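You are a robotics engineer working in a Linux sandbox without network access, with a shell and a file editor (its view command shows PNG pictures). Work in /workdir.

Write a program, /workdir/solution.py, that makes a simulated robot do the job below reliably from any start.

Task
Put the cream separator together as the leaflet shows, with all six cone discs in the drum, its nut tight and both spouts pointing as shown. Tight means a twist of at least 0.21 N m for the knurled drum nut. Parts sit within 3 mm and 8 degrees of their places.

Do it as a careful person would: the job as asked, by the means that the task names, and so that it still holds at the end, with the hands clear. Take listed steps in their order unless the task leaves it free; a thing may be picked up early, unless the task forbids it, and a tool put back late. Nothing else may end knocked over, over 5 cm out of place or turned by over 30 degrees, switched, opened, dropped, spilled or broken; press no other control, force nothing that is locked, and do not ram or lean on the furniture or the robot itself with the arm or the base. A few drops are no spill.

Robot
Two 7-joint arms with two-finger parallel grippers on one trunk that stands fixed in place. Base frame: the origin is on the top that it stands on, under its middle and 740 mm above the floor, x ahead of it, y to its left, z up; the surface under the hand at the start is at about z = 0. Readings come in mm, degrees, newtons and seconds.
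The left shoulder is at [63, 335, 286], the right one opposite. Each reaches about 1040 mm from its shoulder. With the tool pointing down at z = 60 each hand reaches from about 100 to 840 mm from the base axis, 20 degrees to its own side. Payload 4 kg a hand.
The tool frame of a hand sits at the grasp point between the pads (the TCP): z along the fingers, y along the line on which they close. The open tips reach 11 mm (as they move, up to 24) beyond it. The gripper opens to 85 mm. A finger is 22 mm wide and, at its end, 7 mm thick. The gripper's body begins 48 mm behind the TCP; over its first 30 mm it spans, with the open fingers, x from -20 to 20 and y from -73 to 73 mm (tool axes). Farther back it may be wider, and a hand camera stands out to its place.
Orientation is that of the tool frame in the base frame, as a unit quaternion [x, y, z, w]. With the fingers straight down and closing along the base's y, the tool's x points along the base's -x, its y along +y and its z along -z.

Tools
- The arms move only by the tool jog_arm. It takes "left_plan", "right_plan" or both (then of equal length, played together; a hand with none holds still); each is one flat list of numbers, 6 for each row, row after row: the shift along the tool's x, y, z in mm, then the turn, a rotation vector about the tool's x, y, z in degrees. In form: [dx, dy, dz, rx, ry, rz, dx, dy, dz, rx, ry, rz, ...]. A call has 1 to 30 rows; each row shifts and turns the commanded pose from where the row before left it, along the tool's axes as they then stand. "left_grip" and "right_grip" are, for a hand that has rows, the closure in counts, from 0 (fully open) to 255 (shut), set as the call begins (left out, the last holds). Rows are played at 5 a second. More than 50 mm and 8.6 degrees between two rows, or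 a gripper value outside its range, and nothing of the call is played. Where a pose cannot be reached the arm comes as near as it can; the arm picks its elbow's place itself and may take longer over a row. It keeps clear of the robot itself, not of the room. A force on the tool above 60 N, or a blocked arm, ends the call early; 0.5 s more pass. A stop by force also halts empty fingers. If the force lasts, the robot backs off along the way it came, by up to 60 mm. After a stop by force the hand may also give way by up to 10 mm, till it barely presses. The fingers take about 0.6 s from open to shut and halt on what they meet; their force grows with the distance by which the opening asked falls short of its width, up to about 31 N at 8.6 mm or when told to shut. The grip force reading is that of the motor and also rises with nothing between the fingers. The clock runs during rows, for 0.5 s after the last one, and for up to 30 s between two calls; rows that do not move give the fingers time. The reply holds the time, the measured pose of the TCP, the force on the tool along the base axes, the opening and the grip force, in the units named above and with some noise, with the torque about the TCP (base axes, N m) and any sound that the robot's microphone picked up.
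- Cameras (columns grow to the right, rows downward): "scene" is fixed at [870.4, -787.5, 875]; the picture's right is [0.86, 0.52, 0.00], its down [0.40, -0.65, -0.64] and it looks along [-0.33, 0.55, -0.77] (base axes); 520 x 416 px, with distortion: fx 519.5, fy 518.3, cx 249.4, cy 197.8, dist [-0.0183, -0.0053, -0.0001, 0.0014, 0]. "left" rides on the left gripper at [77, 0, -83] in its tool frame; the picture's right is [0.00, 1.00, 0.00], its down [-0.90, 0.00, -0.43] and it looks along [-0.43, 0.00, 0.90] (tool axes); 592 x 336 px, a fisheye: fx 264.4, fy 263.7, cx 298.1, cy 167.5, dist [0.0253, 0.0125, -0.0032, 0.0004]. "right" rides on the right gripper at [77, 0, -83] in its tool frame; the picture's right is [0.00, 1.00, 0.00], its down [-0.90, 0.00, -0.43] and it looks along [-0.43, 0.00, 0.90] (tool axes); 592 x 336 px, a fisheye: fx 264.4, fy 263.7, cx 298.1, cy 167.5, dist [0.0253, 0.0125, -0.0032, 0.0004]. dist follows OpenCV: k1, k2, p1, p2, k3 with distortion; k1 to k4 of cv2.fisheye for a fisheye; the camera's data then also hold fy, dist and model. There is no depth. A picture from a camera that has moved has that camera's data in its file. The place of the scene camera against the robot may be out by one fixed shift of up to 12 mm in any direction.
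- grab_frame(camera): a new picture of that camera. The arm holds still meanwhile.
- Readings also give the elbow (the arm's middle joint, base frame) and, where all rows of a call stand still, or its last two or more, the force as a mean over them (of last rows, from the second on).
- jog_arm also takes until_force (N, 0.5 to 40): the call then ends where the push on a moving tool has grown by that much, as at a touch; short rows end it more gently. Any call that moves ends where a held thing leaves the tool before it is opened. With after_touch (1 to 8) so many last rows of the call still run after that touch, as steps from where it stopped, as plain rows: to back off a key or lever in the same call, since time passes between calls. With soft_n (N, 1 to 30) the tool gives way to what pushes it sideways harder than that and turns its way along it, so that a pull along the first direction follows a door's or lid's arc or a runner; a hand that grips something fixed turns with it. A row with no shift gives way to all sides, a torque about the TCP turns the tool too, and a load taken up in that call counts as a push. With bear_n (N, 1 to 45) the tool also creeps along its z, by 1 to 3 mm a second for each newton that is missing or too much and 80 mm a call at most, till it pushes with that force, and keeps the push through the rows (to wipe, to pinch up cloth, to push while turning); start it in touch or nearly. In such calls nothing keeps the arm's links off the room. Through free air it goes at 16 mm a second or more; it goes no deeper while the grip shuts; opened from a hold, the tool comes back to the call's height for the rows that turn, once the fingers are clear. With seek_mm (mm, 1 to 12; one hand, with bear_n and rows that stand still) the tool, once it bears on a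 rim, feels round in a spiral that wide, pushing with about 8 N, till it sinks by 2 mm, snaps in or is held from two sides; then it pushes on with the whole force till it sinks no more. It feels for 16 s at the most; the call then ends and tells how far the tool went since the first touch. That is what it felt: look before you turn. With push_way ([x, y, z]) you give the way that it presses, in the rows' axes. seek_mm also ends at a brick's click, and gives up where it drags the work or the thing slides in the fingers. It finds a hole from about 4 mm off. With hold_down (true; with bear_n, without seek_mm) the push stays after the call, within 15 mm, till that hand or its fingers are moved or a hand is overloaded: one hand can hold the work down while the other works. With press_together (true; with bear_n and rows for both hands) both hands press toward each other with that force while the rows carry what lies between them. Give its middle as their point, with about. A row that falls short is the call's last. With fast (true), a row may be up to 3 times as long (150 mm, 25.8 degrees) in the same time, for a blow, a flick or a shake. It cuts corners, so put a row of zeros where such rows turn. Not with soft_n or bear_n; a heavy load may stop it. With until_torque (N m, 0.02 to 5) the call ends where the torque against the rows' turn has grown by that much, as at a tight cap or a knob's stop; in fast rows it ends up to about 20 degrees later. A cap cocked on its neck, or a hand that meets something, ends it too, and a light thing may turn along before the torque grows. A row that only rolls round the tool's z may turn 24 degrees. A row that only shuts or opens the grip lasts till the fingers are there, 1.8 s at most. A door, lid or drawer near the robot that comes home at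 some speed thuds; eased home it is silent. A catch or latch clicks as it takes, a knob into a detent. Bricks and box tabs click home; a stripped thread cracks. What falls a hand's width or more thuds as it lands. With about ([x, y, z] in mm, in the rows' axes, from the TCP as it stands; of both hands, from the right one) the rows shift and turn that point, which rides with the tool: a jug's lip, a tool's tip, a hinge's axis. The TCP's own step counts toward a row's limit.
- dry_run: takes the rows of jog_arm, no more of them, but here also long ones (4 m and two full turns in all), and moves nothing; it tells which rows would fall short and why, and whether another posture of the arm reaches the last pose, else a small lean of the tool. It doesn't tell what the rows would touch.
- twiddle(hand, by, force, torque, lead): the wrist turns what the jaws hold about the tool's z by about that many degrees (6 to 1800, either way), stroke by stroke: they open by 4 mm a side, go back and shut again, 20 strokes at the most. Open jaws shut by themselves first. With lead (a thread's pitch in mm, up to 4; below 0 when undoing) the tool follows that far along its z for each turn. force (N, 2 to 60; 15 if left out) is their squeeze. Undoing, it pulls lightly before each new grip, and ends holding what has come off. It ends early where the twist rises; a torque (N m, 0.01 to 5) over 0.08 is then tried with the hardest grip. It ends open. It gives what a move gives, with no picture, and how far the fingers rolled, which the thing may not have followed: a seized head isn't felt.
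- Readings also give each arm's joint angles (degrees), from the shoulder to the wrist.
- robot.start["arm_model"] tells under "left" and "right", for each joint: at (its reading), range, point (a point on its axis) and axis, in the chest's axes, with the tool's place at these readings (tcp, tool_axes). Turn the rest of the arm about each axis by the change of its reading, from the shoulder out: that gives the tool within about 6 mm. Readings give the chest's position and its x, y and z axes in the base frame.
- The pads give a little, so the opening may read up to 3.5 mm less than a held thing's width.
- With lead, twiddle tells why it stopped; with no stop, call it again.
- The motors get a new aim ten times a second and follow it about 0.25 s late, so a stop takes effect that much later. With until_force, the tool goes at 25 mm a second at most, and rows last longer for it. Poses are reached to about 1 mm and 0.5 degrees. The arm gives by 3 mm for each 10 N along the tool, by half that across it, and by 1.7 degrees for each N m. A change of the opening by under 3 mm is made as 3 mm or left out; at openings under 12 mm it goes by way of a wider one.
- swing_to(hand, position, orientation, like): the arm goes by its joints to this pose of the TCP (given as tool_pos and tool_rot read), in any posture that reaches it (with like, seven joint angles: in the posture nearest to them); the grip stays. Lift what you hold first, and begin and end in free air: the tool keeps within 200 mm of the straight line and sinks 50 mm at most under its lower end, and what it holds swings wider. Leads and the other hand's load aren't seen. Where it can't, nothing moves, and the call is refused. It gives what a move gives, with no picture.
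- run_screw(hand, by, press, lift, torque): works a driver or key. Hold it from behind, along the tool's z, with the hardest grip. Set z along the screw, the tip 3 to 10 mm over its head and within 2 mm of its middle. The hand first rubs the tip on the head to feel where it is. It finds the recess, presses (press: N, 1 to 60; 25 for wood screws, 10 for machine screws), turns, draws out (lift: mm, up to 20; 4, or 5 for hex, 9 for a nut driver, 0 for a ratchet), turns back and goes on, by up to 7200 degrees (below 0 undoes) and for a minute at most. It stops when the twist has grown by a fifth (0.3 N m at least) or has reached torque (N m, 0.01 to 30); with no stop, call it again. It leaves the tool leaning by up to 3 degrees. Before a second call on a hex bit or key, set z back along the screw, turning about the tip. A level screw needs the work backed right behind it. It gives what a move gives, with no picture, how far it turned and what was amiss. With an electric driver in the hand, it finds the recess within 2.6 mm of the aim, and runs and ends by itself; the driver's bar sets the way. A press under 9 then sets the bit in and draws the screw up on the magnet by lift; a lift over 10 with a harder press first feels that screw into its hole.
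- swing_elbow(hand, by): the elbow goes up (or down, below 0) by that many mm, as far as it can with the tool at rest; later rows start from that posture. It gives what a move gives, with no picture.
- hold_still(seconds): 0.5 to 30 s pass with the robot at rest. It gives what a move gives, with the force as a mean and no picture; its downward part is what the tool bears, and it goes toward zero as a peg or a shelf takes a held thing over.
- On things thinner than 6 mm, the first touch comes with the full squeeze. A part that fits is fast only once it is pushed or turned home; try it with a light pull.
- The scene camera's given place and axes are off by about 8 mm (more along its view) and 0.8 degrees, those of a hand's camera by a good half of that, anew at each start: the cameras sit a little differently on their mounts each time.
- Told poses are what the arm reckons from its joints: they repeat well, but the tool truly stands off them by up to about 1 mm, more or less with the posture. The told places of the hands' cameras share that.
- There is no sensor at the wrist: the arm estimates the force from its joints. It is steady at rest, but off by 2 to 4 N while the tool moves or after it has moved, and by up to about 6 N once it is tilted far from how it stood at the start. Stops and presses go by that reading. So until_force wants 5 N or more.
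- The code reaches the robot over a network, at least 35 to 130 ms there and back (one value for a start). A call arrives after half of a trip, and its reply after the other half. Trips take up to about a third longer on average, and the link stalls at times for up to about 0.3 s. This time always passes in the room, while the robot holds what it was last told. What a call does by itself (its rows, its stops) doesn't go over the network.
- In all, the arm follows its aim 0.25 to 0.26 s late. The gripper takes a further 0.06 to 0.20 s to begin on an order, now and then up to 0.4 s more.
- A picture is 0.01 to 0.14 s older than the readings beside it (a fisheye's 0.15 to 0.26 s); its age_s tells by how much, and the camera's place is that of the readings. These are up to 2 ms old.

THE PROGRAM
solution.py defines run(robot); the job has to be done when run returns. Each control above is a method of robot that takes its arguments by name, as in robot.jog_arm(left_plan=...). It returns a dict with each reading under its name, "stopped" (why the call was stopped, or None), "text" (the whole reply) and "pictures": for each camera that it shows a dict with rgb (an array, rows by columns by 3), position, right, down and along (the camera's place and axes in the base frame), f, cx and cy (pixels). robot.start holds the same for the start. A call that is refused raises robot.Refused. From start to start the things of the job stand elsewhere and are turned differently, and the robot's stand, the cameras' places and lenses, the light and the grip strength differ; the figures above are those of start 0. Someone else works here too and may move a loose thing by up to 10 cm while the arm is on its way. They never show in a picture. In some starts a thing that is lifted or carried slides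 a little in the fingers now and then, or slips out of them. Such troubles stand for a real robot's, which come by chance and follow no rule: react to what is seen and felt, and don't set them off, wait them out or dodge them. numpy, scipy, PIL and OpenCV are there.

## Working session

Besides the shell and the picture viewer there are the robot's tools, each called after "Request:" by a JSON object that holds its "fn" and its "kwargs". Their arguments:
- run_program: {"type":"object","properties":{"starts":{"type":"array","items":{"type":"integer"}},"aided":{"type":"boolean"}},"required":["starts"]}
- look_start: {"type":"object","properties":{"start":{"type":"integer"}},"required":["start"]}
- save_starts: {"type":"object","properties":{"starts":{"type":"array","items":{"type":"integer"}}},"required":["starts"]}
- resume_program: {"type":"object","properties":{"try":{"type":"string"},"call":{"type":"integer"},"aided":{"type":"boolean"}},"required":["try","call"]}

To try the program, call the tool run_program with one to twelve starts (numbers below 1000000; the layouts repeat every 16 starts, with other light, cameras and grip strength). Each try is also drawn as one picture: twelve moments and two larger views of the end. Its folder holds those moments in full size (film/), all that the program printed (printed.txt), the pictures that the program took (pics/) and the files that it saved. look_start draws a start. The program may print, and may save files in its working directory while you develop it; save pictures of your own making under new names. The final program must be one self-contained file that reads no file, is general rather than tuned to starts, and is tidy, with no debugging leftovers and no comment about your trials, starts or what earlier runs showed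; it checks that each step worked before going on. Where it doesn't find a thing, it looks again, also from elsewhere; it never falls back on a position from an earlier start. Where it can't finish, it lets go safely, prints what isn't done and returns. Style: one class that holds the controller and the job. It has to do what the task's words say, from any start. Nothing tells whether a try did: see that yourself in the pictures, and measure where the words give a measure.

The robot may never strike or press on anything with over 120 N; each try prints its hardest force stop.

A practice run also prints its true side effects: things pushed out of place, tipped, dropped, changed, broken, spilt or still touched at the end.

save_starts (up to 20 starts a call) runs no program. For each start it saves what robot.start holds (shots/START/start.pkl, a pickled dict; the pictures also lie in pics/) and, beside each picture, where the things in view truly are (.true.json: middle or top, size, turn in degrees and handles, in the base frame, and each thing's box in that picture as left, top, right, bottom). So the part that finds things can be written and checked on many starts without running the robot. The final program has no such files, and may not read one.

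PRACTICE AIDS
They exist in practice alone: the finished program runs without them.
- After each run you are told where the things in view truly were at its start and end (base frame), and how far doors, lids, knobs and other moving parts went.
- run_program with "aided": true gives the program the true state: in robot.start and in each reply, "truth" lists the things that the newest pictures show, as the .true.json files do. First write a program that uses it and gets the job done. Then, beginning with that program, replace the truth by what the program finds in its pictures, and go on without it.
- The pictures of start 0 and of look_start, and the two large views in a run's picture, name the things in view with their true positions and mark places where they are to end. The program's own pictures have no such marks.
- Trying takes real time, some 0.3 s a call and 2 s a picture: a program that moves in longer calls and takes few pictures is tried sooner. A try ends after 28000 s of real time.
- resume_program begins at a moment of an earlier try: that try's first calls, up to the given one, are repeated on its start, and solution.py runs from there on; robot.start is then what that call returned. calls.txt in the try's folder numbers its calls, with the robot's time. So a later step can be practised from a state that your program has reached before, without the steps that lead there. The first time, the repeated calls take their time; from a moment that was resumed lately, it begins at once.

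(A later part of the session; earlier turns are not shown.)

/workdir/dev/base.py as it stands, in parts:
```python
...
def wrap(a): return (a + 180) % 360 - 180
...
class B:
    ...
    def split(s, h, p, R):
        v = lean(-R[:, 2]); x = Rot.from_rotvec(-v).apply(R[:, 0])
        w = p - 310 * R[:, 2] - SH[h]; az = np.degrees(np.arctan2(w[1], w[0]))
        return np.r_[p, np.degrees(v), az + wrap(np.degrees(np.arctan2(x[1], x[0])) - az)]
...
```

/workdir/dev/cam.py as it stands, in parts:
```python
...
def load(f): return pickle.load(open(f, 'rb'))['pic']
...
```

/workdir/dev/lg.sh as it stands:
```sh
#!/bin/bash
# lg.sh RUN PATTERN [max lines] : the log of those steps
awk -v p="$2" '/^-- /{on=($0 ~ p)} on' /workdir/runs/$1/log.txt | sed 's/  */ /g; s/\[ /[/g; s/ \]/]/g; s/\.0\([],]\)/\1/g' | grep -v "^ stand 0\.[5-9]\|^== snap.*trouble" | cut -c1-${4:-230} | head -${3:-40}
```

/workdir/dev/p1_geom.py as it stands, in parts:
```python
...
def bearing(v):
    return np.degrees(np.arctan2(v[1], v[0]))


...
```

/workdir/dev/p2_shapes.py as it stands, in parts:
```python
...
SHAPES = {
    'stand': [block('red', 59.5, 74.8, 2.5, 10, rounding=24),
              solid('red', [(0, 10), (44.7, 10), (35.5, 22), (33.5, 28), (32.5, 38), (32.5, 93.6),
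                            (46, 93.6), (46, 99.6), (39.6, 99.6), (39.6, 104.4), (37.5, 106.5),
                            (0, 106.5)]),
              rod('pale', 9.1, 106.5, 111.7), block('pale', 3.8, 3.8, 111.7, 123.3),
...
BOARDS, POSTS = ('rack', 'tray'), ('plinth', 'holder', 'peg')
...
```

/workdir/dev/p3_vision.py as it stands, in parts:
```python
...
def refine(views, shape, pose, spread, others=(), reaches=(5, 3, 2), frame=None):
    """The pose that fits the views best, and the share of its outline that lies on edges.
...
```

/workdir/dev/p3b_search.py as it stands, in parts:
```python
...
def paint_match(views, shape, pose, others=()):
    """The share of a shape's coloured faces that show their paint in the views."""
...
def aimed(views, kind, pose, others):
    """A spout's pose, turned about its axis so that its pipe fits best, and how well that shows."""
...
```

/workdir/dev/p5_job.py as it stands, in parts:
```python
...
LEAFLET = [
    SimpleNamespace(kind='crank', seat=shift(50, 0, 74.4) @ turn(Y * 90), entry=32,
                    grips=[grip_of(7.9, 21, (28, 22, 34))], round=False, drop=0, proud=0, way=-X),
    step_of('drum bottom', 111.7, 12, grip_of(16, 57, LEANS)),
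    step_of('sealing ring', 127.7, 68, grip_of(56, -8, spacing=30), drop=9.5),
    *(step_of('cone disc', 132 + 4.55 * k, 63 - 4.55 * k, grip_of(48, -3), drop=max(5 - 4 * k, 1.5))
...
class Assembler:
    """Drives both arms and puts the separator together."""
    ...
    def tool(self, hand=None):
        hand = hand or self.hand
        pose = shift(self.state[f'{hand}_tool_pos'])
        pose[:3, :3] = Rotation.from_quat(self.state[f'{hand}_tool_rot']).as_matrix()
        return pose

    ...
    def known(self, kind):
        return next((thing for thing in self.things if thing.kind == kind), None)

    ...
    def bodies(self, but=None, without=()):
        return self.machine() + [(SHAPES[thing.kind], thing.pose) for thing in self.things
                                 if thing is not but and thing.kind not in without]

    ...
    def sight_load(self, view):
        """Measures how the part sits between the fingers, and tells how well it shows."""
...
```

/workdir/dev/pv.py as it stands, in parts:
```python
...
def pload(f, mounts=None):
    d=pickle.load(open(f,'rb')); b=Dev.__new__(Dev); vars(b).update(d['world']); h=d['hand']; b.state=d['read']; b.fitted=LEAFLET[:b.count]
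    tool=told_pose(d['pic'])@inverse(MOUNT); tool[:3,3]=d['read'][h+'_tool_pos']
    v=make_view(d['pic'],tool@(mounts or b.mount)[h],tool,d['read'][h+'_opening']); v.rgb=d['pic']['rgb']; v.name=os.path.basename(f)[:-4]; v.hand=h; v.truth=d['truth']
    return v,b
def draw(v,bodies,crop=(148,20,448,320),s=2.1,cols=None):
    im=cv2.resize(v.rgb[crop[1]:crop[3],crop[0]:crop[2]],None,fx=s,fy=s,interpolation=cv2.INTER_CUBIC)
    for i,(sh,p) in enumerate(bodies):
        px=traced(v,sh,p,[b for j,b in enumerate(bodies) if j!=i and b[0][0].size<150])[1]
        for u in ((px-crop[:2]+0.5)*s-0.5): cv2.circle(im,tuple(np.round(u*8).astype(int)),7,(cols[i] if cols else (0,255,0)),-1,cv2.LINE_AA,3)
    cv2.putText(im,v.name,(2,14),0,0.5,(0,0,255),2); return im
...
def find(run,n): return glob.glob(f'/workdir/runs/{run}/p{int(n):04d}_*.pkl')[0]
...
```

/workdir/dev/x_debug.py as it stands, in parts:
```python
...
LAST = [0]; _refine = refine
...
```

```bash
cd /workdir/runs; for s in 34 35 36 37 38 39 41 42 43 45 46 47; do echo "== $s"; ../dev/lg.sh 035_start$s nut 80 400 | grep -E "check|rolled|torque grew|picked|unfold" | sed -E 's/ z\[.*misfit/ misfit/; s/p0.*//; s/ \| strokes:/ s/; s/\| stopped: the twist.*/TIGHT/; s/fingers rolled: //; s/stopped in row ([0-9]+).*torque grew.*/TQ row \1/; s/ q \[.*//' | tr -d '\n'; echo; done; sed -n 225,262p 035_start35/calls.txt | cut -c1-200
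```

```text
== 34
 picked r pos [564.9, -278.4, 59.8] open 26.8 35.1 check 0.79 [0.2 0.3 7.2] misfit 7.2  ![242] 540.0 s 7 ![243] 253.0 s 4 TIGHT check 0.79 [-0. 0.2 -0.1] misfit 0.2 
== 35
 picked r pos [455.6, -372.3, 67.9] open 26.8 29.6 check 0.83 [-0.2 0. 8.] misfit 8.0  ![248] 540.0 s 4 ![249] 540.0 s 4 ![250] 540.0 s 4 ![251] 540.0 s 4 ![252] 540.0 s 6 check 0.76 [-0.4 -1. 0.9] misfit 3.3  ![262] 211.0 s 3 TIGHT check 0.80 [-0.1 0.1 -0.2] misfit 0.3 
== 36
 picked r pos [453.2, -533.6, 58.2] open 28.1 27.4 check 0.79 [-0. 0.2 7.6] misfit 7.6  ![237] 540.0 s 4 ![238] 540.0 s 4 ![239] 540.0 s 4 ![240] 540.0 s 4 ![241] 540.0 s 4 check 0.79 [0.7 0.6 5.3] misfit 5.4  ![263] TQ row 14 ![266] 2.0 s 2 TIGHT check 0.73 [-0.2 -0.1 -0.1] misfit 0.2 
== 37
 picked r pos [598, -555.6, 59] open 27.7 30.4 check 0.84 [-0.1 0.3 7.7] misfit 7.7  ![253] 370.0 s 4 TIGHT check 0.81 [-0. -0.3 -0.3] misfit 0.4 
== 38
 picked r pos [472.1, -286.3, 69.3] open 26.8 20.7 check 0.77 [-0.4 -0.1 8.2] misfit 8.2  ![256] 540.0 s 4 ![257] 540.0 s 4 ![258] 540.0 s 4 ![259] 540.0 s 4 ![260] 540.0 s 4 check 0.80 [0.3 0.6 5.5] misfit 5.6  ![286] 540.0 s 4 ![287] 540.0 s 4 ![288] 540.0 s 4 ![289] 540.0 s 4 ![290] 540.0 s 4 check 0.64 [-1.3 -1.2 1.4] misfit 5.5  ![300] 196.0 s 3 TIGHT check 0.74 [0.1 -0.2 0.] misfit 0.2 
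== 39
 picked r pos [488.4, -498.4, 58.7] open 28.2 26.8 check 0.83 [0.1 0. 7.7] misfit 7.7  ![283] 540.0 s 4 ![284] 540.0 s 4 ![285] 540.0 s 4 ![286] 540.0 s 4 ![287] 540.0 s 4 check 0.78 [0.7 -1.1 0.3] misfit 6.2  ![293] 62.0 s 2 TIGHT check 0.77 [0.1 0.1 -0.2] misfit 0.3 
== 41
 picked r pos [342.5, -686.1, 58.3] open 27.6 23.7 check 0.77 [0.1 0. 7.8] misfit 7.8  ![250] 413.0 s 4 TIGHT check 0.82 [-0.3 -0. -0.4] misfit 0.5 
== 42
 picked r pos [413.7, -490.1, 57.9] open 26.9 37.8 check 0.79 [0.1 0.1 7.6] misfit 7.6  ![243] 403.0 s 4 TIGHT check 0.74 [0.1 0.3 0.2] misfit 0.4 
== 43
 picked r pos [646.9, -567.7, 57.7] open 27.9 28.0 check 0.80 [-0.3 -0.2 8.4] misfit 8.4  ![231] 540.0 s 4 ![232] 540.0 s 4 ![233] 540.0 s 4 ![234] 540.0 s 4 ![235] 540.0 s 4 check 0.81 [0.3 0.9 4.9] misfit 5.0  ![253] TQ row 10 ![256] 2.0 s 2 TIGHT check 0.76 [-0.1 0. -0.2] misfit 0.2 
== 45
 picked r pos [383.3, -204.6, 57.9] open 28.1 44.7 check 0.81 [0.1 0.1 8.] misfit 8.0  ![246] 372.0 s 4 TIGHT check 0.73 [-0. 0.1 0.1] misfit 0.3 
== 46
 picked r pos [383.7, -322.6, 67.3] open 28.1 25.8 check 0.81 [0.1 0. 7.7] misfit 7.7  ![270] TQ row 13 ![273] 529.0 s 6 ![274] 73.0 s 3 TIGHT check 0.78 [-0.2 0. -0.2] misfit 0.3 
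== 47
 picked r pos [560, -487.9, 57.5] open 27.6 22.9 check 0.85 [-0.4 0.2 8.] misfit 8.0  ![263] 540.0 s 4 ![264] 540.0 s 4 ![265] 540.0 s 4 ![266] 540.0 s 4 ![267] 540.0 s 4 check 0.79 [0. 0.8 5.4] misfit 5.5  ![289] TQ row 6 ![292] 2.0 s 2 TIGHT check 0.77 [-0.3 0. 0.] misfit 0.2 
225 381.7 s jog_arm
226 386.2 s jog_arm
227 387.5 s jog_arm
228 394.8 s jog_arm
229 396.3 s jog_arm
230 400.9 s jog_arm
231 402.0 s jog_arm
232 410.3 s jog_arm
233 411.7 s jog_arm
234 416.4 s jog_arm
235 417.6 s jog_arm
236 425.0 s jog_arm
237 426.5 s jog_arm
238 431.1 s jog_arm
239 432.2 s jog_arm
240 439.5 s jog_arm
241 440.6 s jog_arm
242 445.3 s jog_arm
243 446.6 s jog_arm
244 455.9 s jog_arm
245 457.3 s jog_arm
246 462.0 s jog_arm
247 463.9 s jog_arm
248 501.6 s twiddle
249 548.3 s twiddle
250 594.4 s twiddle
251 642.0 s twiddle
252 700.6 s twiddle
253 707.3 s jog_arm
254 709.1 s jog_arm
255 709.3 s grab_frame
256 712.0 s jog_arm
257 713.0 s jog_arm
258 720.4 s jog_arm
259 721.4 s jog_arm
260 725.6 s jog_arm
261 727.4 s jog_arm
262 746.8 s twiddle
```

```bash
cd /workdir/dev; cat > t16.py <<'E'
"""pipe yaw on stored pictures against the truth"""
from pv import *
import collections
R=collections.defaultdict(list)
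for f in sorted(glob.glob(f'/workdir/runs/{sys.argv[1]}/p*spout.pkl')):
    v,b=pload(f); kind='skim milk spout' if 'skim' in f else 'cream spout'
    T=[t for t in v.truth or [] if t['name']==kind]
    th=b.known(kind)
    if b.load: pose=v.tool@b.load.held; w='held'
    elif th: pose=th.pose; w='table'
    elif b.released: pose=b.stand@[s for s in LEAFLET if s.kind==kind][0].seat; w='seat'
    else: continue
    if np.linalg.norm((pose-v.tool)[:3,3])>200 or not T: continue
    oth=b.bodies(th,BOARDS)
    pose,s0=refine([v],SHAPES[kind][:1],pose,(2,2,1,1,1,.1),oth,(4,3,2),pose)
    p,sc=aimed([v],kind,pose,oth); pm=paint_match([v],SHAPES[kind][1:],p,[(SHAPES[kind][:1],p),*oth]); cupm=paint_match([v],SHAPES[kind][:1],p,oth)
    off=(230 if 'skim' in kind else 310); err=wrap(bearing(p[:3,0])-off-T[0]['yaw'])
    R[f.split('/')[3][-2:],kind[:4]].append(f"{w[0]}{wrap(bearing(pose[:3,0])-bearing(v.tool[:3,0])):.0f} c{s0:.2f} e{LAST[0]:.2f} p{pm:.2f}/{cupm:.2f}"+(f' ERR{err:.0f}' if abs(err)>1.6 else ''))
for k,a in R.items(): print(*k,' | '.join(a[:4]))
E
python3 t16.py '035*'; python3 pv.py 035_start34 260 035_start38:$(ls ../runs/035_start38/p*cream* | head -1 | sed -E 's/.*p0*([0-9]+)_.*/\1/')
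```

```text
34 skim t-105 c0.63 e0.89 p0.72/0.51 | h-105 c0.57 e0.69 p0.74/0.74 | s-105 c0.61 e0.89 p1.00/1.00
34 crea t45 c0.57 e0.52 p0.34/0.46 | t45 c0.59 e0.56 p0.36/0.45 | t45 c0.59 e0.52 p0.34/0.46 | t45 c0.57 e0.49 p0.34/0.48
35 skim t-60 c0.61 e0.90 p0.73/0.69 | t-105 c0.59 e0.83 p0.86/0.79 | h-105 c0.58 e0.68 p0.72/0.76 | s-105 c0.61 e0.93 p1.00/1.00
35 crea t60 c0.60 e0.78 p0.53/0.58 | h60 c0.60 e0.58 p0.45/0.68 | s60 c0.64 e0.84 p0.40/0.61
36 skim t-75 c0.66 e0.92 p0.84/0.56 | h-75 c0.52 e0.93 p1.00/0.86 | s-75 c0.62 e0.82 p1.00/0.96
36 crea t105 c0.63 e0.67 p0.65/0.58 | h105 c0.62 e0.64 p0.56/0.66 | h106 c0.62 e0.66 p0.53/0.62 | s106 c0.66 e0.55 p0.63/0.66
37 skim t-75 c0.07 e0.29 p0.94/0.53 ERR-100 | t-75 c0.53 e0.88 p0.79/0.61 | h-75 c0.53 e0.96 p1.00/0.90 | s-74 c0.58 e0.86 p0.99/0.97
37 crea t105 c0.56 e0.58 p0.89/0.79 | h105 c0.56 e0.65 p0.82/0.60 | s106 c0.60 e0.60 p0.85/0.75
38 skim t-60 c0.63 e0.94 p0.72/0.68 | t75 c0.29 e0.68 p0.96/0.90 | t75 c0.58 e0.84 p0.97/0.84 | h75 c0.59 e0.92 p0.93/0.69
38 crea t60 c0.56 e0.51 p0.36/0.51 | t60 c0.56 e0.50 p0.35/0.55 | t60 c0.56 e0.52 p0.34/0.52 | t60 c0.57 e0.51 p0.35/0.57
39 skim t-75 c0.63 e0.95 p0.83/0.60 | h-75 c0.55 e0.90 p1.00/0.90 | h-75 c0.55 e0.90 p1.00/0.89 | s-75 c0.65 e0.91 p1.00/0.94
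39 crea t105 c0.62 e0.68 p0.86/0.70 | h105 c0.58 e0.71 p0.74/0.61 | s105 c0.65 e0.67 p0.74/0.77
41 skim t-75 c0.56 e0.88 p0.74/0.50 | t-75 c0.56 e0.90 p0.76/0.44 | t90 c0.64 e0.89 p1.00/0.98 | h90 c0.66 e0.86 p0.92/0.72
41 crea t60 c0.61 e0.63 p0.36/0.62 | t45 c0.57 e0.69 p0.80/0.48 | h45 c0.54 e0.53 p0.75/0.69 | h44 c0.55 e0.50 p0.66/0.67
42 skim t-75 c0.63 e0.94 p0.73/0.60 | h-75 c0.55 e0.96 p1.00/0.84 | s-75 c0.62 e0.87 p0.98/0.94
42 crea t105 c0.57 e0.53 p0.42/0.62 | h105 c0.59 e0.61 p0.50/0.57 | s104 c0.63 e0.52 p0.51/0.75
43 skim t75 c0.66 e0.92 p1.00/0.77 | h75 c0.62 e0.90 p0.99/0.83 | s75 c0.70 e0.92 p0.92/0.86
43 crea t45 c0.58 e0.64 p0.78/0.46 | h45 c0.54 e0.52 p0.81/0.62 | s44 c0.62 e0.60 p0.69/0.66
45 skim t-60 c0.55 e0.91 p0.72/0.68 | t-105 c0.62 e0.84 p0.97/0.93 | h-105 c0.60 e0.70 p0.74/0.94 | s-105 c0.63 e0.92 p1.00/0.94
45 crea t60 c0.61 e0.75 p0.54/0.63 | h60 c0.56 e0.53 p0.48/0.69 | h59 c0.58 e0.57 p0.49/0.68 | s59 c0.61 e0.55 p0.40/0.70
46 skim t-75 c0.60 e0.95 p0.73/0.60 | t90 c0.64 e0.88 p1.00/0.99 | h90 c0.61 e0.80 p0.91/0.71 | s90 c0.67 e0.92 p0.88/0.80
46 crea t45 c0.58 e0.63 p0.48/0.54 | h45 c0.60 e0.69 p0.31/0.68 | s44 c0.65 e0.64 p0.40/0.59
47 skim t-75 c0.59 e0.91 p0.72/0.57 | t-75 c0.57 e0.92 p0.72/0.55 | h-75 c0.50 e0.95 p1.00/0.78 | s-75 c0.59 e0.91 p0.84/0.95
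47 crea t105 c0.56 e0.58 p0.42/0.78 | h105 c0.54 e0.55 p0.41/0.53 | s105 c0.59 e0.41 p0.56/0.72
```

View /workdir/v/a.png

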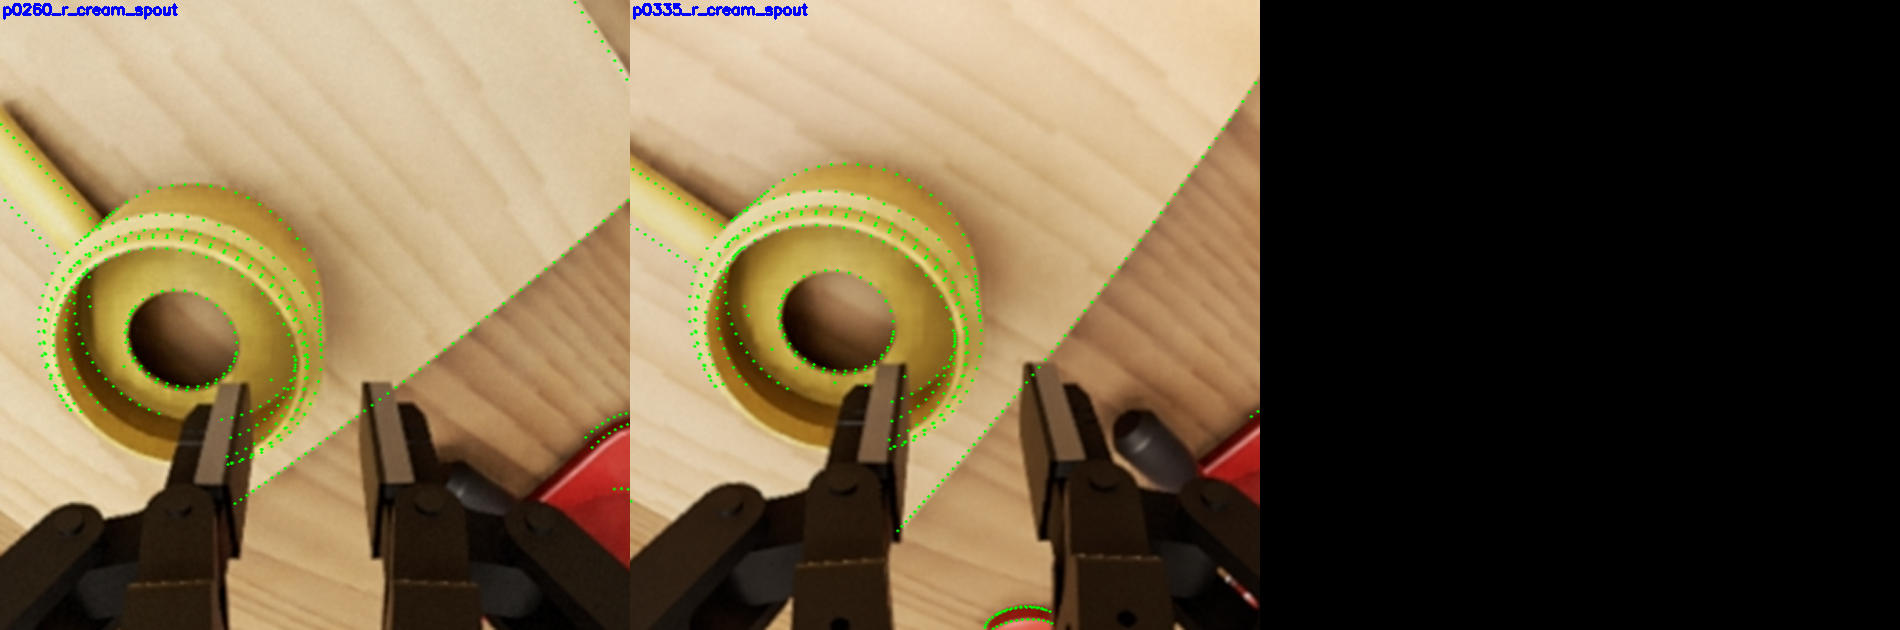

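```bash
cd /workdir/runs; for s in 37 42 39; do ../dev/lg.sh 035_start$s tap 44 150 | grep -v "^ fit\|^ moved\|^ \[\]"; echo; done; grep -h -A12 "^-- 16 tap" 035_start{35,36,41,43,45,46,47}/log.txt | grep "check\|short.*" | sed 's/  */ /g' | cut -c1-100
```

```text
-- 16 tap
 plan right merit 47.4 wide 40 grip 21.6 [422.9 -237. 112.3] z[7.7 2.1] yaw 15.3
 push short 0.0 off [-0.1 0.4 0.] F [-0.9, -1, 0.9] n 345
 picked r pos [424.8, -234.8, 144.9] open 21.3 30.6 q [-14, 21, -36, 120, 22, 35, -21] elb -9 n 347
 held 0.49 d [-0.9 0.1 -0.1] [-0.3 -0.5 -0.] open 21.3 p0349_r_tap [] [508.4 -91. 277.2]
 push short 1.6 off [0.3 0.2 1.6] F [-1.3, -0.4, 5.3] n 351
 check 0.59 [1.7 -1.2 0.8] z[-1.3 8.2] yaw 0.1 misfit 5.5 p0354_r_tap []
 push short 0.5 off [0. 0.3 0.5] F [-0.2, -1.1, -0.7] n 356
Trying again: the tap was not quite in its place.
 trouble r pos [498.9, -90.5, 374.4] open 21.6 30.5 q [0, 24, -46, 70, 19, 82, -15] elb -14 n 358
-- 16 tap
 held 0.51 d [-0.2 -1.3 0.1] [0.7 -0.2 0.] open 21.6 p0360_r_tap [] [510.2 -89.6 278.5]
 held 0.54 d [0.4 -0.3 0.] [0.2 0.2 0.] open 21.6 p0363_r_tap [] [508. -88.5 270.4]
 push short 1.7 off [0.4 -0.4 1.7] F [0.9, -0.9, 3.7] n 365
 check 0.59 [-0.2 0.4 0.1] z[0.3 0.1] yaw -0.0 misfit 0.4 p0368_r_tap []
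== snap 368 t=662.0 cpu=81 tap
The separator is put together.

-- 16 tap
 plan right merit 47.3 wide 40 grip 21.6 [421.8 -226. 112.5] z[7.7 2.] yaw 14.2
 push short -0.0 off [0.4 -0.7 -0.] F [0.3, -0.7, 0.6] n 330
 picked r pos [421.6, -227, 144.7] open 21.1 37.7 q [8, 17, -8, 121, 5, 33, -7] elb -1 n 333
 held 0.49 d [-7.2 -0.2 -5.7] [0.1 -7.4 0.] open 21.1 p0335_r_tap [] [511.4 -89.1 283.9]
 held 0.46 d [-4.7 -0.3 -0.5] [0.2 -2.9 0.] open 21.1 p0338_r_tap [] [513.9 -87.6 269.8]
 held 0.46 d [0.6 -0.3 0.3] [0.2 0.4 0.1] open 21.1 p0340_r_tap [] [517.9 -84.9 271.6]
 push short 3.0 off [0.6 -0.2 3.] F [-0.5, -0.8, 6.7] n 341
Trying again: the tap does not show in its place.
 trouble r pos [517.2, -85.9, 355.1] open 85.2 0.0 q [15, 31, -25, 58, 13, 93, 41] elb -7 n 348
-- 16 tap
Giving up: the tap is nowhere to be seen.
Not fitted: tap.

-- 16 tap
 plan right merit 47.3 wide 40 grip 21.6 [430.9 -225.7 112.2] z[7.8 1.7] yaw 12.0
 push short -0.8 off [0.3 0.2 -0.8] F [1.3, -1.4, -0.2] n 383
 picked r pos [431.5, -224.2, 145.5] open 21.1 26.9 q [53, 22, 48, 121, -28, 38, 25] elb -14 n 386
 held 0.47 d [2.9 -0.3 0.5] [-0. 2. 0.] open 21.1 p0388_r_tap [] [529.6 -82.9 276.6]
 held 0.46 d [1.9 0.3 0.2] [-0.2 1.2 -0.] open 21.1 p0390_r_tap [] [527.9 -85.1 270.4]
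 push short 1.4 off [0.1 -0.3 1.4] F [1.3, -1.8, 2.4] n 393
 check 0.72 [0.7 2.9 4.3] z[0. -8.6] yaw 0.0 misfit 5.6 p0396_r_tap []
 push short -0.5 off [0. -0.6 -0.5] F [1.8, -2.1, -0.4] n 398
Trying again: the tap was not quite in its place.
 trouble r pos [533.9, -82.8, 377.1] open 21.1 26.8 q [52, 31, 49, 59, -25, 93, 17] elb -18 n 400
-- 16 tap
 held 0.43 d [1.9 0.8 0.6] [-0.7 1.6 -0.1] open 21.1 p0402_r_tap [] [527.7 -86.3 278.1]
 held 0.46 d [1.4 0.5 0.4] [-0.4 1. -0.1] open 21.1 p0405_r_tap [] [526.8 -86.1 270.5]
 ![408] stopped in row 6 (right hand): touch
 push short 5.3 off [0.5 0.5 5.3] F [-0.2, -1.7, 0.3] n 408
 held 0.45 d [-10.9 1.1 -1.6] [-0.7 -7.4 -0.2] open 21.1 p0410_r_tap [] [516.3 -92.7 269.4]
 held 0.49 d [-0. 0.1 0.1] [-0.1 -0.1 -0.] open 21.1 p0413_r_tap [] [526.1 -86.3 269.9]
 ![415] stopped in row 4 (right hand): touch
 push short 21.7 off [0.5 0.6 21.7] F [-0.2, 0.6, 1.4] n 415
 held 0.50 d [0.3 0.2 0.2] [-0.1 0.2 -0.] open 21.1 p0417_r_tap [] [525.5 -87.4 270.2]
 ![420] stopped in row 4 (right hand): touch
 push short 21.4 off [0.2 0.1 21.4] F [0.3, -2, -0.7] n 420
 held 0.48 d [-1.8 0. -0.5] [-0. -1.2 -0.] open 21.1 p0422_r_tap [] [523.9 -87.9 269.9]
 ![425] stopped in row 4 (right hand): touch
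 push short 21.3 off [-0.1 -0.7 21.3] F [0, -2.3, 0.8] n 425
 held 0.50 d [-0.5 0.1 -0.1] [-0. -0.3 -0.] open 21.1 p0427_r_tap [] [524.1 -87.2 269.4]
 ![430] stopped in row 4 (right hand): touch
 push short 21.1 off [0.1 -0.1 21.1] F [-1.2, 0, 1.4] n 430
 held 0.46 d [-0.1 -0.2 0.] [0.1 -0. 0.] open 21.1 p0432_r_tap [] [525.4 -87.2 269.4]
 ![435] stopped in row 4 (right hand): touch
 push short 20.9 off [0.3 -0.4 20.9] F [0.1, -1.1, -0.1] n 435
Trying again: the tap does not go home.
 trouble r pos [521, -89.9, 374.6] open 21.1 26.8 q [65, 17, 53, 82, -19, 67, 16] elb -9 n 436
-- 16 tap
 held 0.48 d [-0.1 0. -0.] [-0. -0.1 -0.] open 21.1 p0437_r_tap [] [525.8 -87.9 269.8]
 ![440] stopped in row 4 (right hand): touch
 push short 20.8 off [0.3 0.5 20.8] F [-0.4, -1.5, 0.3] n 440
 held 0.46 d [-0.3 0.4 -0.1] [-0.2 -0.2 -0.1] open 21.1 p0442_r_tap [] [524.3 -87.2 269.9]
 ![444] stopped in row 4 (right hand): touch

 push short 0.4 off [-0.1 -0.4 0.4] F [-1.0, 1.5, 1.5] n 360
 push short 4.8 off [-0.5 -0. 4.8] F [0.3, 1.2, 1.8] n 367
 check 0.64 [-0.1 -0.1 -0.1] z[-0.6 0. ] yaw -0.0 misfit 0.6 p0370_r_tap []
 push short 0.1 off [-0. -0.1 0.1] F [0.0, -1.3, 0.9] n 361
 push short 1.4 off [ 0.3 -0.2 1.4] F [-0.7, -0.6, 3.3] n 367
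 check 0.58 [-0.2 -0. -0.1] z[-0.6 0.8] yaw -0.0 misfit 1.0 p0370_r_tap []
 push short -0.9 off [-0.4 0. -0.9] F [0.9, 0.2, -0.7] n 365
 push short 1.5 off [0.3 0.5 1.5] F [1.2, -0.1, 3.4] n 373
 check 0.60 [-0.2 -0.1 -0.2] z[-0.1 0.2] yaw -0.0 misfit 0.3 p0376_r_tap []
 push short -0.1 off [ 0.6 0.1 -0.1] F [-2.0, 0.2, 1.0] n 341
 push short 1.2 off [ 0.6 -0.3 1.2] F [-1.5, 0.3, 2.7] n 347
 check 0.60 [ 0.2 0.1 -0.2] z[-0.5 0.2] yaw 0.0 misfit 0.4 p0350_r_tap []
 push short 0.1 off [ 0.1 -0. 0.1] F [-0.4, -1.7, 0.9] n 347
 push short 1.1 off [0.2 0.1 1.1] F [0.5, -1.6, 3.8] n 353
 check 0.59 [0.1 0.1 0. ] z[-0.3 0.4] yaw 0.0 misfit 0.4 p0356_r_tap []
 push short 0.1 off [ 0.6 -1. 0.1] F [0.4, -0.6, 0.9] n 373
 push short 1.7 off [ 0.4 -0.2 1.7] F [-0.2, -1.1, 5.4] n 382
 check 0.62 [-0.3 0.2 0.4] z[-1.1 1.4] yaw 0.0 misfit 1.8 p0385_r_tap []
 push short -0.0 off [-0.7 0.3 -0. ] F [-0.2, 0.5, 0.5] n 387
 push short 1.3 off [0.3 0.6 1.3] F [0.8, 1.4, 1.9] n 396
 check 0.59 [ 0.1 0.1 -0.2] z[-0.4 0.2] yaw 0.0 misfit 0.4 p0399_r_tap []
```

```bash
cd /workdir/dev; ls ../runs/035_start42/p03[34]*; cat > pt.py <<'E'
"""zoom on the load after the program's own fit"""
from pv import *
ims=[]; run=sys.argv[1]
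for a in sys.argv[2:]:
    if ':' in a: run,a=a.split(':')
    v,b=pload(find(run,a)); b.hand=v.hand; b.robot=SimpleNamespace(last={}); b.pname=''
    B=[]
    if b.load:
        try: Assembler.sight_load(b,v)
        except RuntimeError as e: print(e)
        B=[(SHAPES[b.load.kind],v.tool@b.load.held)]
    ims.append(draw(v,B,crop=(248,110,348,290),s=3.1,cols=[(0,255,255)]))
    ims.append(draw(v,[],crop=(248,110,348,290),s=3.1))
while len(ims)%6: ims.append(0*ims[0])
cv2.imwrite('/workdir/v/a.png',np.vstack([np.hstack(ims[i:i+6]) for i in range(0,len(ims),6)])[...,::-1])
E
python3 pt.py 035_start42 335 338 340 035_start39:388 405 417
```

```text
../runs/035_start42/p0335_r_tap.pkl
../runs/035_start42/p0338_r_tap.pkl
../runs/035_start42/p0340_r_tap.pkl
../runs/035_start42/p0344_r_tap.pkl
../runs/035_start42/p0346_r_tap.pkl
../runs/035_start42/p0348_r_tap.pkl
```

View /workdir/v/a.png

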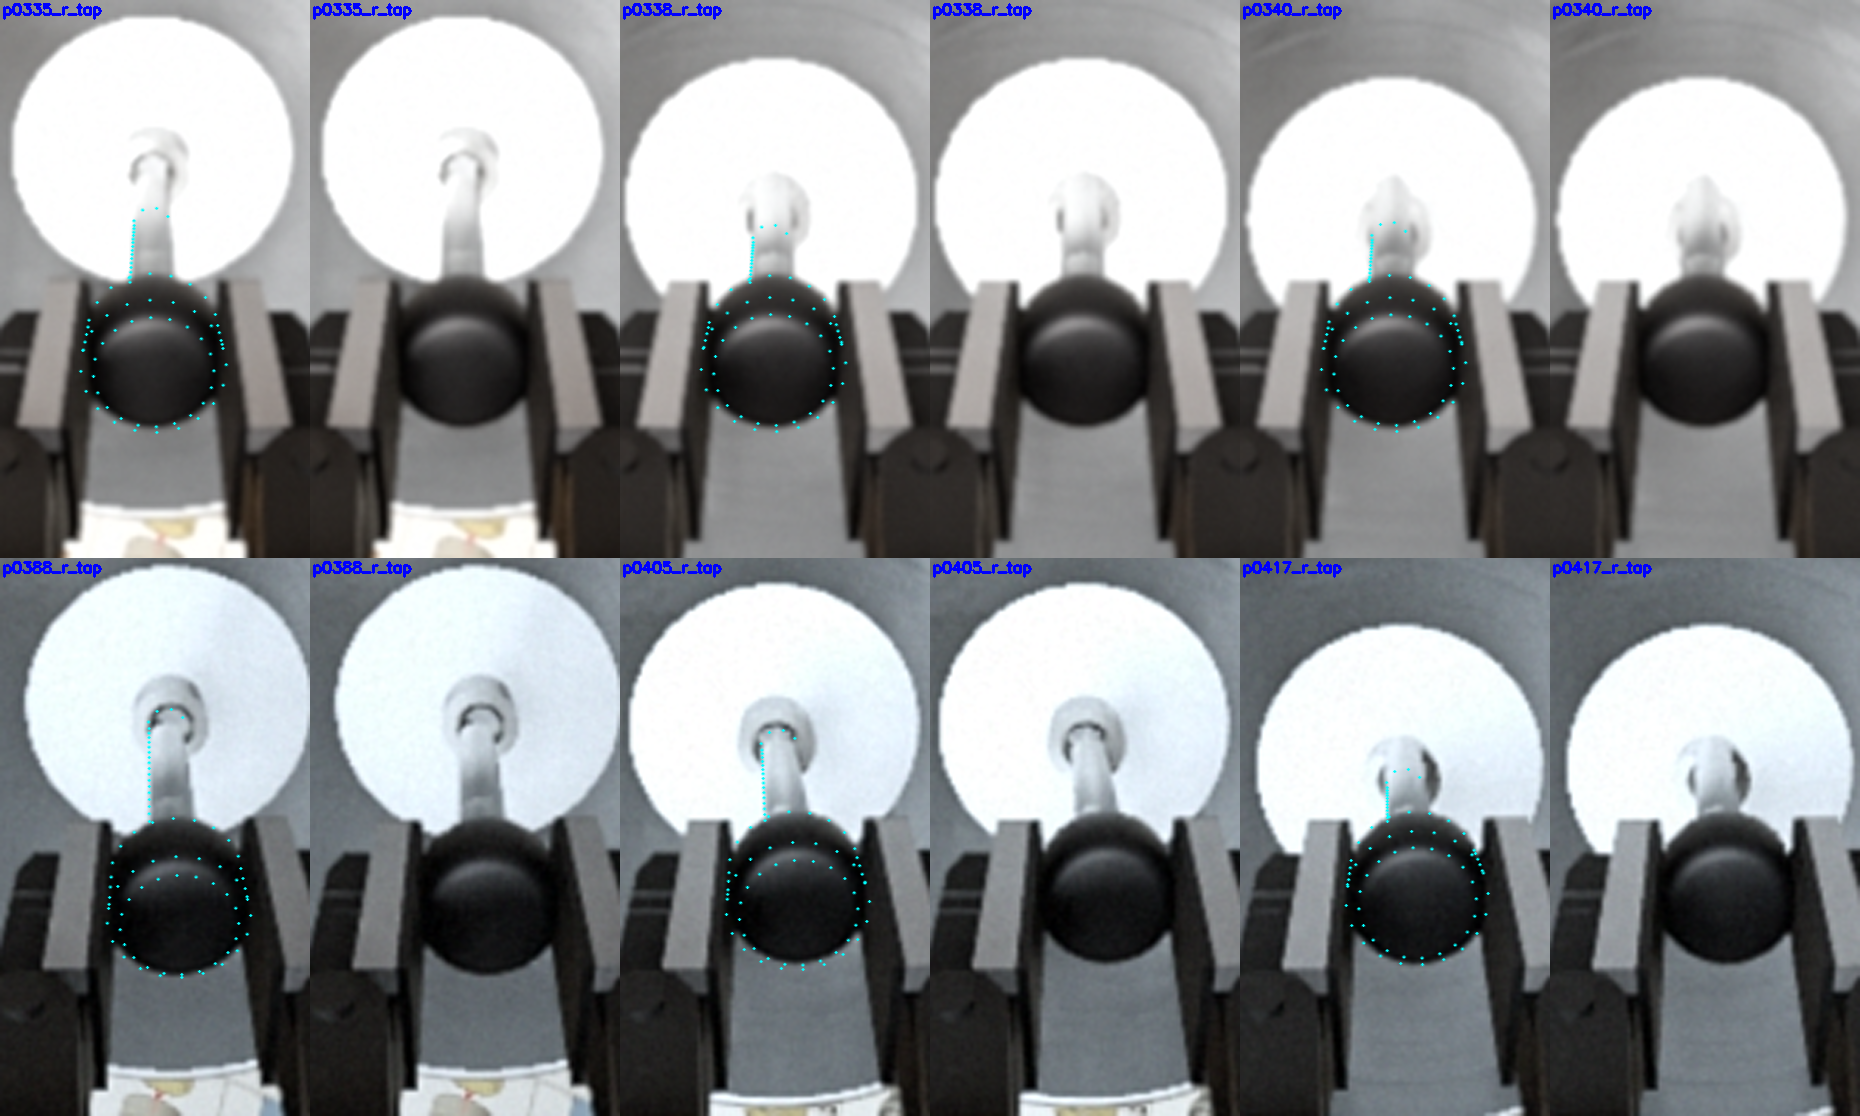

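```bash
cd /workdir/runs; ../dev/lg.sh 035_start39 crank 50 190 | grep -v "^ fit\|^ moved\|^ \[\]\|touch"; for s in 36 42 47; do echo; grep -B7 -A1 "disc was not" 035_start$s/log.txt | sed 's/  */ /g' | grep -E "held|check|push" | cut -c1-190;  grep -A6 "disc was not" 035_start$s/log.txt | sed 's/  */ /g' | grep -E "check" | cut -c1-190; done; grep -B5 -A3 "stopped on its way" 035_start42/log.txt | sed 's/  */ /g' | cut -c1-330
```

```text
-- 0 crank
 plan left merit 52.7 wide 26 grip 7.9 [447.4 160.7 42.6] z[-26.9 1.3] yaw -2.7
 push short -0.4 off [-0.6 0.4 -0.4] F [-1.5, 0.6, 1] n 33
 picked l pos [447.1, 157.8, 74.9] open 8.0 26.9 q [3, 54, -28, 80, 12, 76, -29] elb -20 n 36
 held 0.67 d [0.4 -0.4 -0.3] [-0.1 0.6 -0.3] open 8.0 p0038_l_crank ['T[491, 41, 47] y104.0 t0 z[9, 85]'] [499.1 8.1 74.5]
 push short 31.0 off [-7.5 30.1 0.] F [-4.5, 0.3, 2.2] n 41
 held 0.66 d [-0. -0.1 -0.2] [0. 0.4 -0.1] open 8.0 p0043_l_crank ['T[493, 34, 47] y104.0 t1 z[9, 85]'] [501.8 0.9 73.9]
 push short 31.3 off [-7.1 30.5 -0.2] F [-1, 1.4, 0.7] n 46
 held 0.63 d [-0. -0.1 -0.2] [-0.1 0.3 -0.1] open 8.0 p0048_l_crank ['T[493, 33, 47] y103.0 t1 z[9, 85]'] [501. -0.5 74.1]
 push short 31.3 off [-7.3 30.4 0.2] F [-2.3, 1.3, 1.2] n 49
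 held 0.63 d [-0.1 -0. -0.1] [-0.1 0.2 0.] open 8.0 p0051_l_crank ['T[492, 33, 46] y103.0 t1 z[8, 85]'] [500.5 0.2 73.1]
 push short 31.1 off [-7.6 30.2 0.5] F [-2.7, 0.7, 0.6] n 54
 held 0.63 d [-0. -0. -0.1] [-0.1 0.1 0.] open 8.0 p0056_l_crank ['T[493, 33, 46] y103.0 t1 z[8, 85]'] [501.3 0.8 73.5]
 push short 31.9 off [-7.5 31. 0.1] F [-3.2, 1.5, 0.9] n 58
 held 0.62 d [-0. -0. -0.1] [-0.1 0.1 0.] open 8.0 p0060_l_crank ['T[493, 32, 47] y103.0 t1 z[8, 85]'] [501.8 -0.9 73.3]
 push short 21.6 off [-5.6 20.9 0.3] F [-2.8, 0.3, 1.3] n 63
Trying again: the crank does not go home.
 trouble l pos [475.8, 14.3, 52.8] open 8.0 26.4 q [100, 69, 50, 113, 56, 16, -147] elb -86 n 64
 ['T[494, 33, 47] y103.0 t1 z[9, 85]']
 unfold l pos [472.5, 450.6, 300.8] open 8.0 26.8 q [-33, 19, -24, 86, 8, 76, 9] elb -5 n 65
 unfolded l pos [470.6, 450, 300.2] open 8.0 26.7 q [-33, 19, -24, 86, 8, 76, 9] elb -4 n 66
-- 0 crank
 held 0.63 d [-0. 0.2 -0.] [0.1 0. 0.2] open 8.0 p0068_l_crank ['T[493, 40, 47] y104.0 t1 z[8, 85]'] [501.4 7.3 73.8]
 push short 2.0 off [-0.4 1.9 1.] F [-3.2, 2.9, 2.9] n 70
 check 0.72 [-0.2 -0.3 1.1] z[1.5 0.] yaw 0.1 misfit 0.9 p0073_l_crank ['T[503, -5, 47] y104.0 t2 z[8, 87]']
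== snap 73 t=145.6 cpu=62 crank

 held 0.55 d [ 0.1 -0. 0.5] [ 0.4 -0.7 0. ] open 47.5 p0148_r_cone_disc ['T[521.0, -86.0, 218.0] y119.0 t1 z[209.0, 226.0]'] [519.5 -85.7 209.2]
 push short 2.1 off [0.1 0.1 2.1] F [-1.0, -0.7, 5.8] n 151
 check 0.62 [-0.6 0.9 2.6] z[-0.1 0. ] yaw 0.0 misfit 2.9 p0154_r_cone_disc ['T[520.0, -86.0, 157.0] y99.0 t0 z[149.0, 165.0]']
 push short 11.7 off [ 0.1 0.1 11.7] F [0.4, 0.5, 0.0] n 156
 check 0.68 [-0.6 0.8 2.4] z[0.1 0. ] yaw -0.0 misfit 2.6 p0159_r_cone_disc ['T[520.0, -86.0, 157.0] y97.0 t0 z[149.0, 165.0]']

 held 0.55 d [-0.4 0.3 0.7] [ 0.1 -0.5 -0. ] open 47.5 p0171_r_cone_disc ['T[517.0, -88.0, 217.0] y119.0 t0 z[209.0, 225.0]'] [517. -87.2 208.6]
 push short 1.7 off [ 0.4 -0.1 1.7] F [1.2, 1.8, 5.4] n 173
 check 0.60 [-0.6 0.8 2.5] z[ 0.2 -0.1] yaw 0.0 misfit 2.6 p0176_r_cone_disc ['T[520.0, -86.0, 162.0] y119.0 t1 z[154.0, 171.0]']
 push short 10.1 off [ 1. 0.3 10.1] F [-0.3, -0.4, 2.7] n 178
 check 0.63 [-0.5 0.7 2. ] z[0.2 0.1] yaw -0.0 misfit 2.2 p0181_r_cone_disc ['T[520.0, -86.0, 162.0] y119.0 t0 z[154.0, 171.0]']

 held 0.48 d [ 0.3 -0.2 -0.4] [0.5 0.4 0. ] open 47.2 p0170_r_cone_disc ['T[532.0, -85.0, 214.0] y114.0 t5 z[203.0, 225.0]'] [529.9 -85.9 202.5]
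 push short 1.4 off [-0.4 -0.6 1.4] F [-1.3, -1.2, 1.6] n 173
 check 0.68 [-0.4 0.9 2.8] z[-0.5 0.4] yaw 0.0 misfit 3.0 p0176_r_cone_disc ['T[531.0, -87.0, 157.0] y99.0 t0 z[149.0, 165.0]']
 push short 9.6 off [ 0. -0.4 9.6] F [0.3, 0.1, -0.7] n 178
 held 0.55 d [-0.5 -0.5 0.4] [ 0.5 -0.7 0. ] open 47.6 p0189_r_cone_disc ['T[530.0, -87.0, 219.0] y117.0 t2 z[210.0, 228.0]'] [529.7 -86.4 210.5]
 push short 2.2 off [0.5 0.1 2.2] F [-1.3, 1.6, 4.5] n 192
 check 0.65 [-0.4 0.5 2.4] z[ 0.2 -0.3] yaw 0.0 misfit 2.5 p0195_r_cone_disc ['T[531.0, -87.0, 162.0] y110.0 t1 z[154.0, 171.0]']
 push short 11.8 off [ 0.4 0.6 11.8] F [1.5, 0.0, 5.2] n 197
 check 0.73 [-0.3 0.6 2. ] z[ 0.3 -0.3] yaw 0.0 misfit 2.1 p0181_r_cone_disc ['T[531.0, -87.0, 157.0] y97.0 t1 z[149.0, 165.0]']
 check 0.73 [-0.2 0.7 1.6] z[ 0.4 -0.1] yaw 0.0 misfit 1.7 p0200_r_cone_disc ['T[531.0, -87.0, 162.0] y109.0 t0 z[154.0, 170.0]']
 fit drum bottom 0.73 [ 512.4 -468.5 0. ] z[ 0. -0.] yaw -45.0
 moved 1.3 loc p0046_r_drum_bottom ['T[512.0, -469.0, 42.0] y102.0 t0 z[0.0, 83.0]']
 push short 0.1 off [0.4 0.1 0.1] F [0.3, 1.5, 1.3] n 48
 picked r pos [512.8, -468.6, 114.1] open 16.1 37.8 q [-6, 34, 15, 97, -11, 49, 12] elb -4 n 50
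 ![51] stopped in row 4 (right hand): the held thing left the tool; the commanded pose is now the measured one
Trying again: the right arm was stopped on its way.
 trouble r pos [514.7, -344.8, 148.5] open 0.0 30.7 q [6, 29, 12, 99, -7, 51, 7] elb -2 n 51
 ['T[513.0, -433.0, 52.0] y102.0 t0 z[10.0, 93.0]']
== snap 51 t=131.9 cpu=50 trouble
```

```bash
cd /workdir/runs; ../dev/lg.sh 035_start41 skim 22 190; ../dev/lg.sh 035_start47 skim 22 190;  ../dev/lg.sh 035_start37 skim 7 190; ../dev/lg.sh 035_start35 chamber 7 190; ../dev/lg.sh 035_start38 skim 22 190 | tail -9
```

```text
-- 11 skim milk spout
 plan left merit -57.0 wide 27 grip 8.9 [679.1 147.8 84.6] z[-0. -0.] yaw -15.1
 fit skim milk spout 0.66 [669.3 110. 10.1] z[0. 0.] yaw -90.4
 moved 0.7 loc p0255_l_skim_milk_spout ['T[670, 87, 44] y39.0 t0 z[10, 78]']
 push short -0.6 off [-0.3 -0. -0.6] F [-0.4, -0.4, -0.5] n 257
Trying again: the fingers did not close on the skim milk spout.
 trouble l pos [679.9, 148.7, 125.2] open 26.7 0.0 q [10, 55, -13, 52, 12, 73, -7] elb -4 n 262
 ['T[673, 88, 44] y41.0 t0 z[10, 78]']
-- 11 skim milk spout
 plan left merit -56.5 wide 27 grip 8.9 [679.7 147.8 84.8] z[-0. -0.] yaw -15.4
 fit skim milk spout 0.70 [670.8 111.2 10.3] z[0. 0.] yaw -89.0
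 moved 4.3 loc p0264_l_skim_milk_spout ['T[673, 88, 44] y41.0 t0 z[10, 78]']
 push short -0.3 off [0.6 0.7 -0.3] F [-0.8, -0.1, 1.2] n 266
 picked l pos [679.6, 148.8, 116.8] open 8.4 24.2 q [10, 56, -14, 52, 12, 72, -9] elb -6 n 269
 SET DOWN
 plan right merit 51.4 wide 85 grip 79.4 [375. -175. 75.4] z[0. 0.] yaw 90.0
 ![271] stopped in row 6 (left hand): touch
 push short 8.6 off [0.2 -0.1 8.6] F [-1.2, 0.2, -0.4] n 271
 set down at [375. -175. 0.] z[0. 0.] yaw 180.0
Trying again: the skim milk spout needs another grip.
 trouble l pos [413.2, -184.5, 123.6] open 20.9 0.0 q [42, 55, -32, 58, 27, 72, 33] elb -19 n 273
 ['T[353, -178, 34] y-49.0 t0 z[0, 68]']
-- 11 skim milk spout
 plan left merit 52.5 wide 85 grip 79.4 [647. 188.3 85.4] z[-0. 0.] yaw -13.2
 unfold l pos [470.7, 450.1, 300.6] open 19.6 0.1 q [27, 26, 66, 88, -23, 81, 40] elb -28 n 295
 unfolded l pos [470, 449.8, 299.7] open 19.6 0.0 q [-32, 18, -22, 86, 7, 76, 9] elb -4 n 296
 fit skim milk spout 0.74 [647. 188.2 10.] z[0. 0.] yaw -88.2
 moved 0.0 loc p0298_l_skim_milk_spout ['T[650, 165, 44] y41.0 t0 z[10, 78]']
 push short -0.9 off [-0.8 0.4 -0.9] F [1.3, -2.1, 1.9] n 300
 ![303] stopped in row 2 (left hand): the held thing left the tool; the commanded pose is now the measured one
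Trying again: the skim milk spout did not come up.
 trouble l pos [646.8, 188.5, 117.7] open 58.0 2.9 q [3, 51, -21, 65, 18, 66, -12] elb -11 n 303
 ['T[650, 166, 44] y47.0 t0 z[10, 78]']
-- 11 skim milk spout
 fit skim milk spout 0.66 [645.6 189.2 9.8] z[0. -0.] yaw -82.5
 plan left merit 52.9 wide 85 grip 79.4 [645.6 189.2 85.2] z[-0. 0.] yaw -7.5
 fit skim milk spout 0.72 [645.6 189.1 9.8] z[0. 0.] yaw -82.3
 moved 0.4 loc p0310_l_skim_milk_spout ['T[650, 166, 44] y47.0 t0 z[10, 78]']
 push short 0.7 off [0.5 -0.8 0.7] F [0.5, -2.5, 3.7] n 312
 picked l pos [645.3, 189.1, 116.6] open 78.0 23.1 q [4, 51, -20, 65, 17, 66, -17] elb -10 n 316
 held 0.54 d [0.1 -0.3 -0.1] [-0. -0.6 0.2] open 78.0 p0318_l_skim_milk_spout ['T[549, -99, 245] y91.0 t0 z[211, 279]'] [529.1 -85.9 210.9]
 stand 0.44 d [0.4 -0.2 0.] yaw 91.1 ['T[530, -76, 62] y91.0 t0 z[0, 124]']
 push short 1.5 off [-0.4 -0.9 1.5] F [2, -0.7, 4.9] n 320
 stand 0.49 d [-0.4 -0.3 0.1] yaw 91.1 ['T[530, -76, 62] y91.0 t0 z[0, 124]']
-- 11 skim milk spout
 plan left merit 53.0 wide 85 grip 79.4 [635.2 196.2 85.1] z[-0. -0.] yaw -12.8
 unfold l pos [471.5, 448.9, 301.2] open 19.3 0.1 q [29, 27, 70, 88, -25, 81, 42] elb -33 n 256
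 unfolded l pos [469.7, 450.4, 299.9] open 19.3 0.0 q [-32, 18, -22, 86, 7, 76, 9] elb -4 n 257
 fit skim milk spout 0.15 [625.3 207.2 9.7] z[0. 0.] yaw -87.4
 loc p0259_l_skim_milk_spout ['T[597, 208, 44] y40.0 t0 z[10, 78]']
Trying again: the skim milk spout is no longer where it was.
-- 13 float chamber
 plan left merit 46.9 wide 27 grip 8.9 [605. 326.7 60.9] z[8.9 -7.7] yaw 1.0
 fit float chamber 0.12 [594.5 366.6 9.7] z[-0. 0.] yaw -0.2
 loc p0305_l_float_chamber ['T[638, 406, 21] y97.0 t0 z[0, 42]']
Trying again: the float chamber is no longer where it was.
 trouble l pos [604.1, 332.2, 99.7] open 26.8 0.1 q [-19, 41, -22, 92, 10, 40, -4] elb -12 n 305
 ['T[638, 406, 21] y97.0 t0 z[0, 42]']
 ['T[281, -131, 34] y-31.0 t0 z[0, 68]']
 unfold l pos [472.3, 449.5, 301.3] open 85.1 0.1 q [-40, 20, -34, 86, 11, 76, 5] elb -8 n 316
 unfolded l pos [470.2, 449.9, 299.1] open 85.1 0.1 q [-33, 18, -23, 86, 7, 75, 9] elb -4 n 317
-- 11 skim milk spout
 plan right merit 50.9 wide 85 grip 79.4 [300. -125. 75.4] z[0. 0.] yaw 125.0
 fit skim milk spout 0.80 [302.5 -121.4 0.] z[-0. 0.] yaw -160.9
 moved 5.4 loc p0319_r_skim_milk_spout ['T[281, -131, 34] y-31.0 t0 z[0, 68]']
 plan right merit 51.4 wide 85 grip 79.4 [302.5 -121.4 75.4] z[0. -0.] yaw 124.2
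 fit skim milk spout 0.77 [302.6 -121.4 0.] z[-0. 0.] yaw -160.8
```

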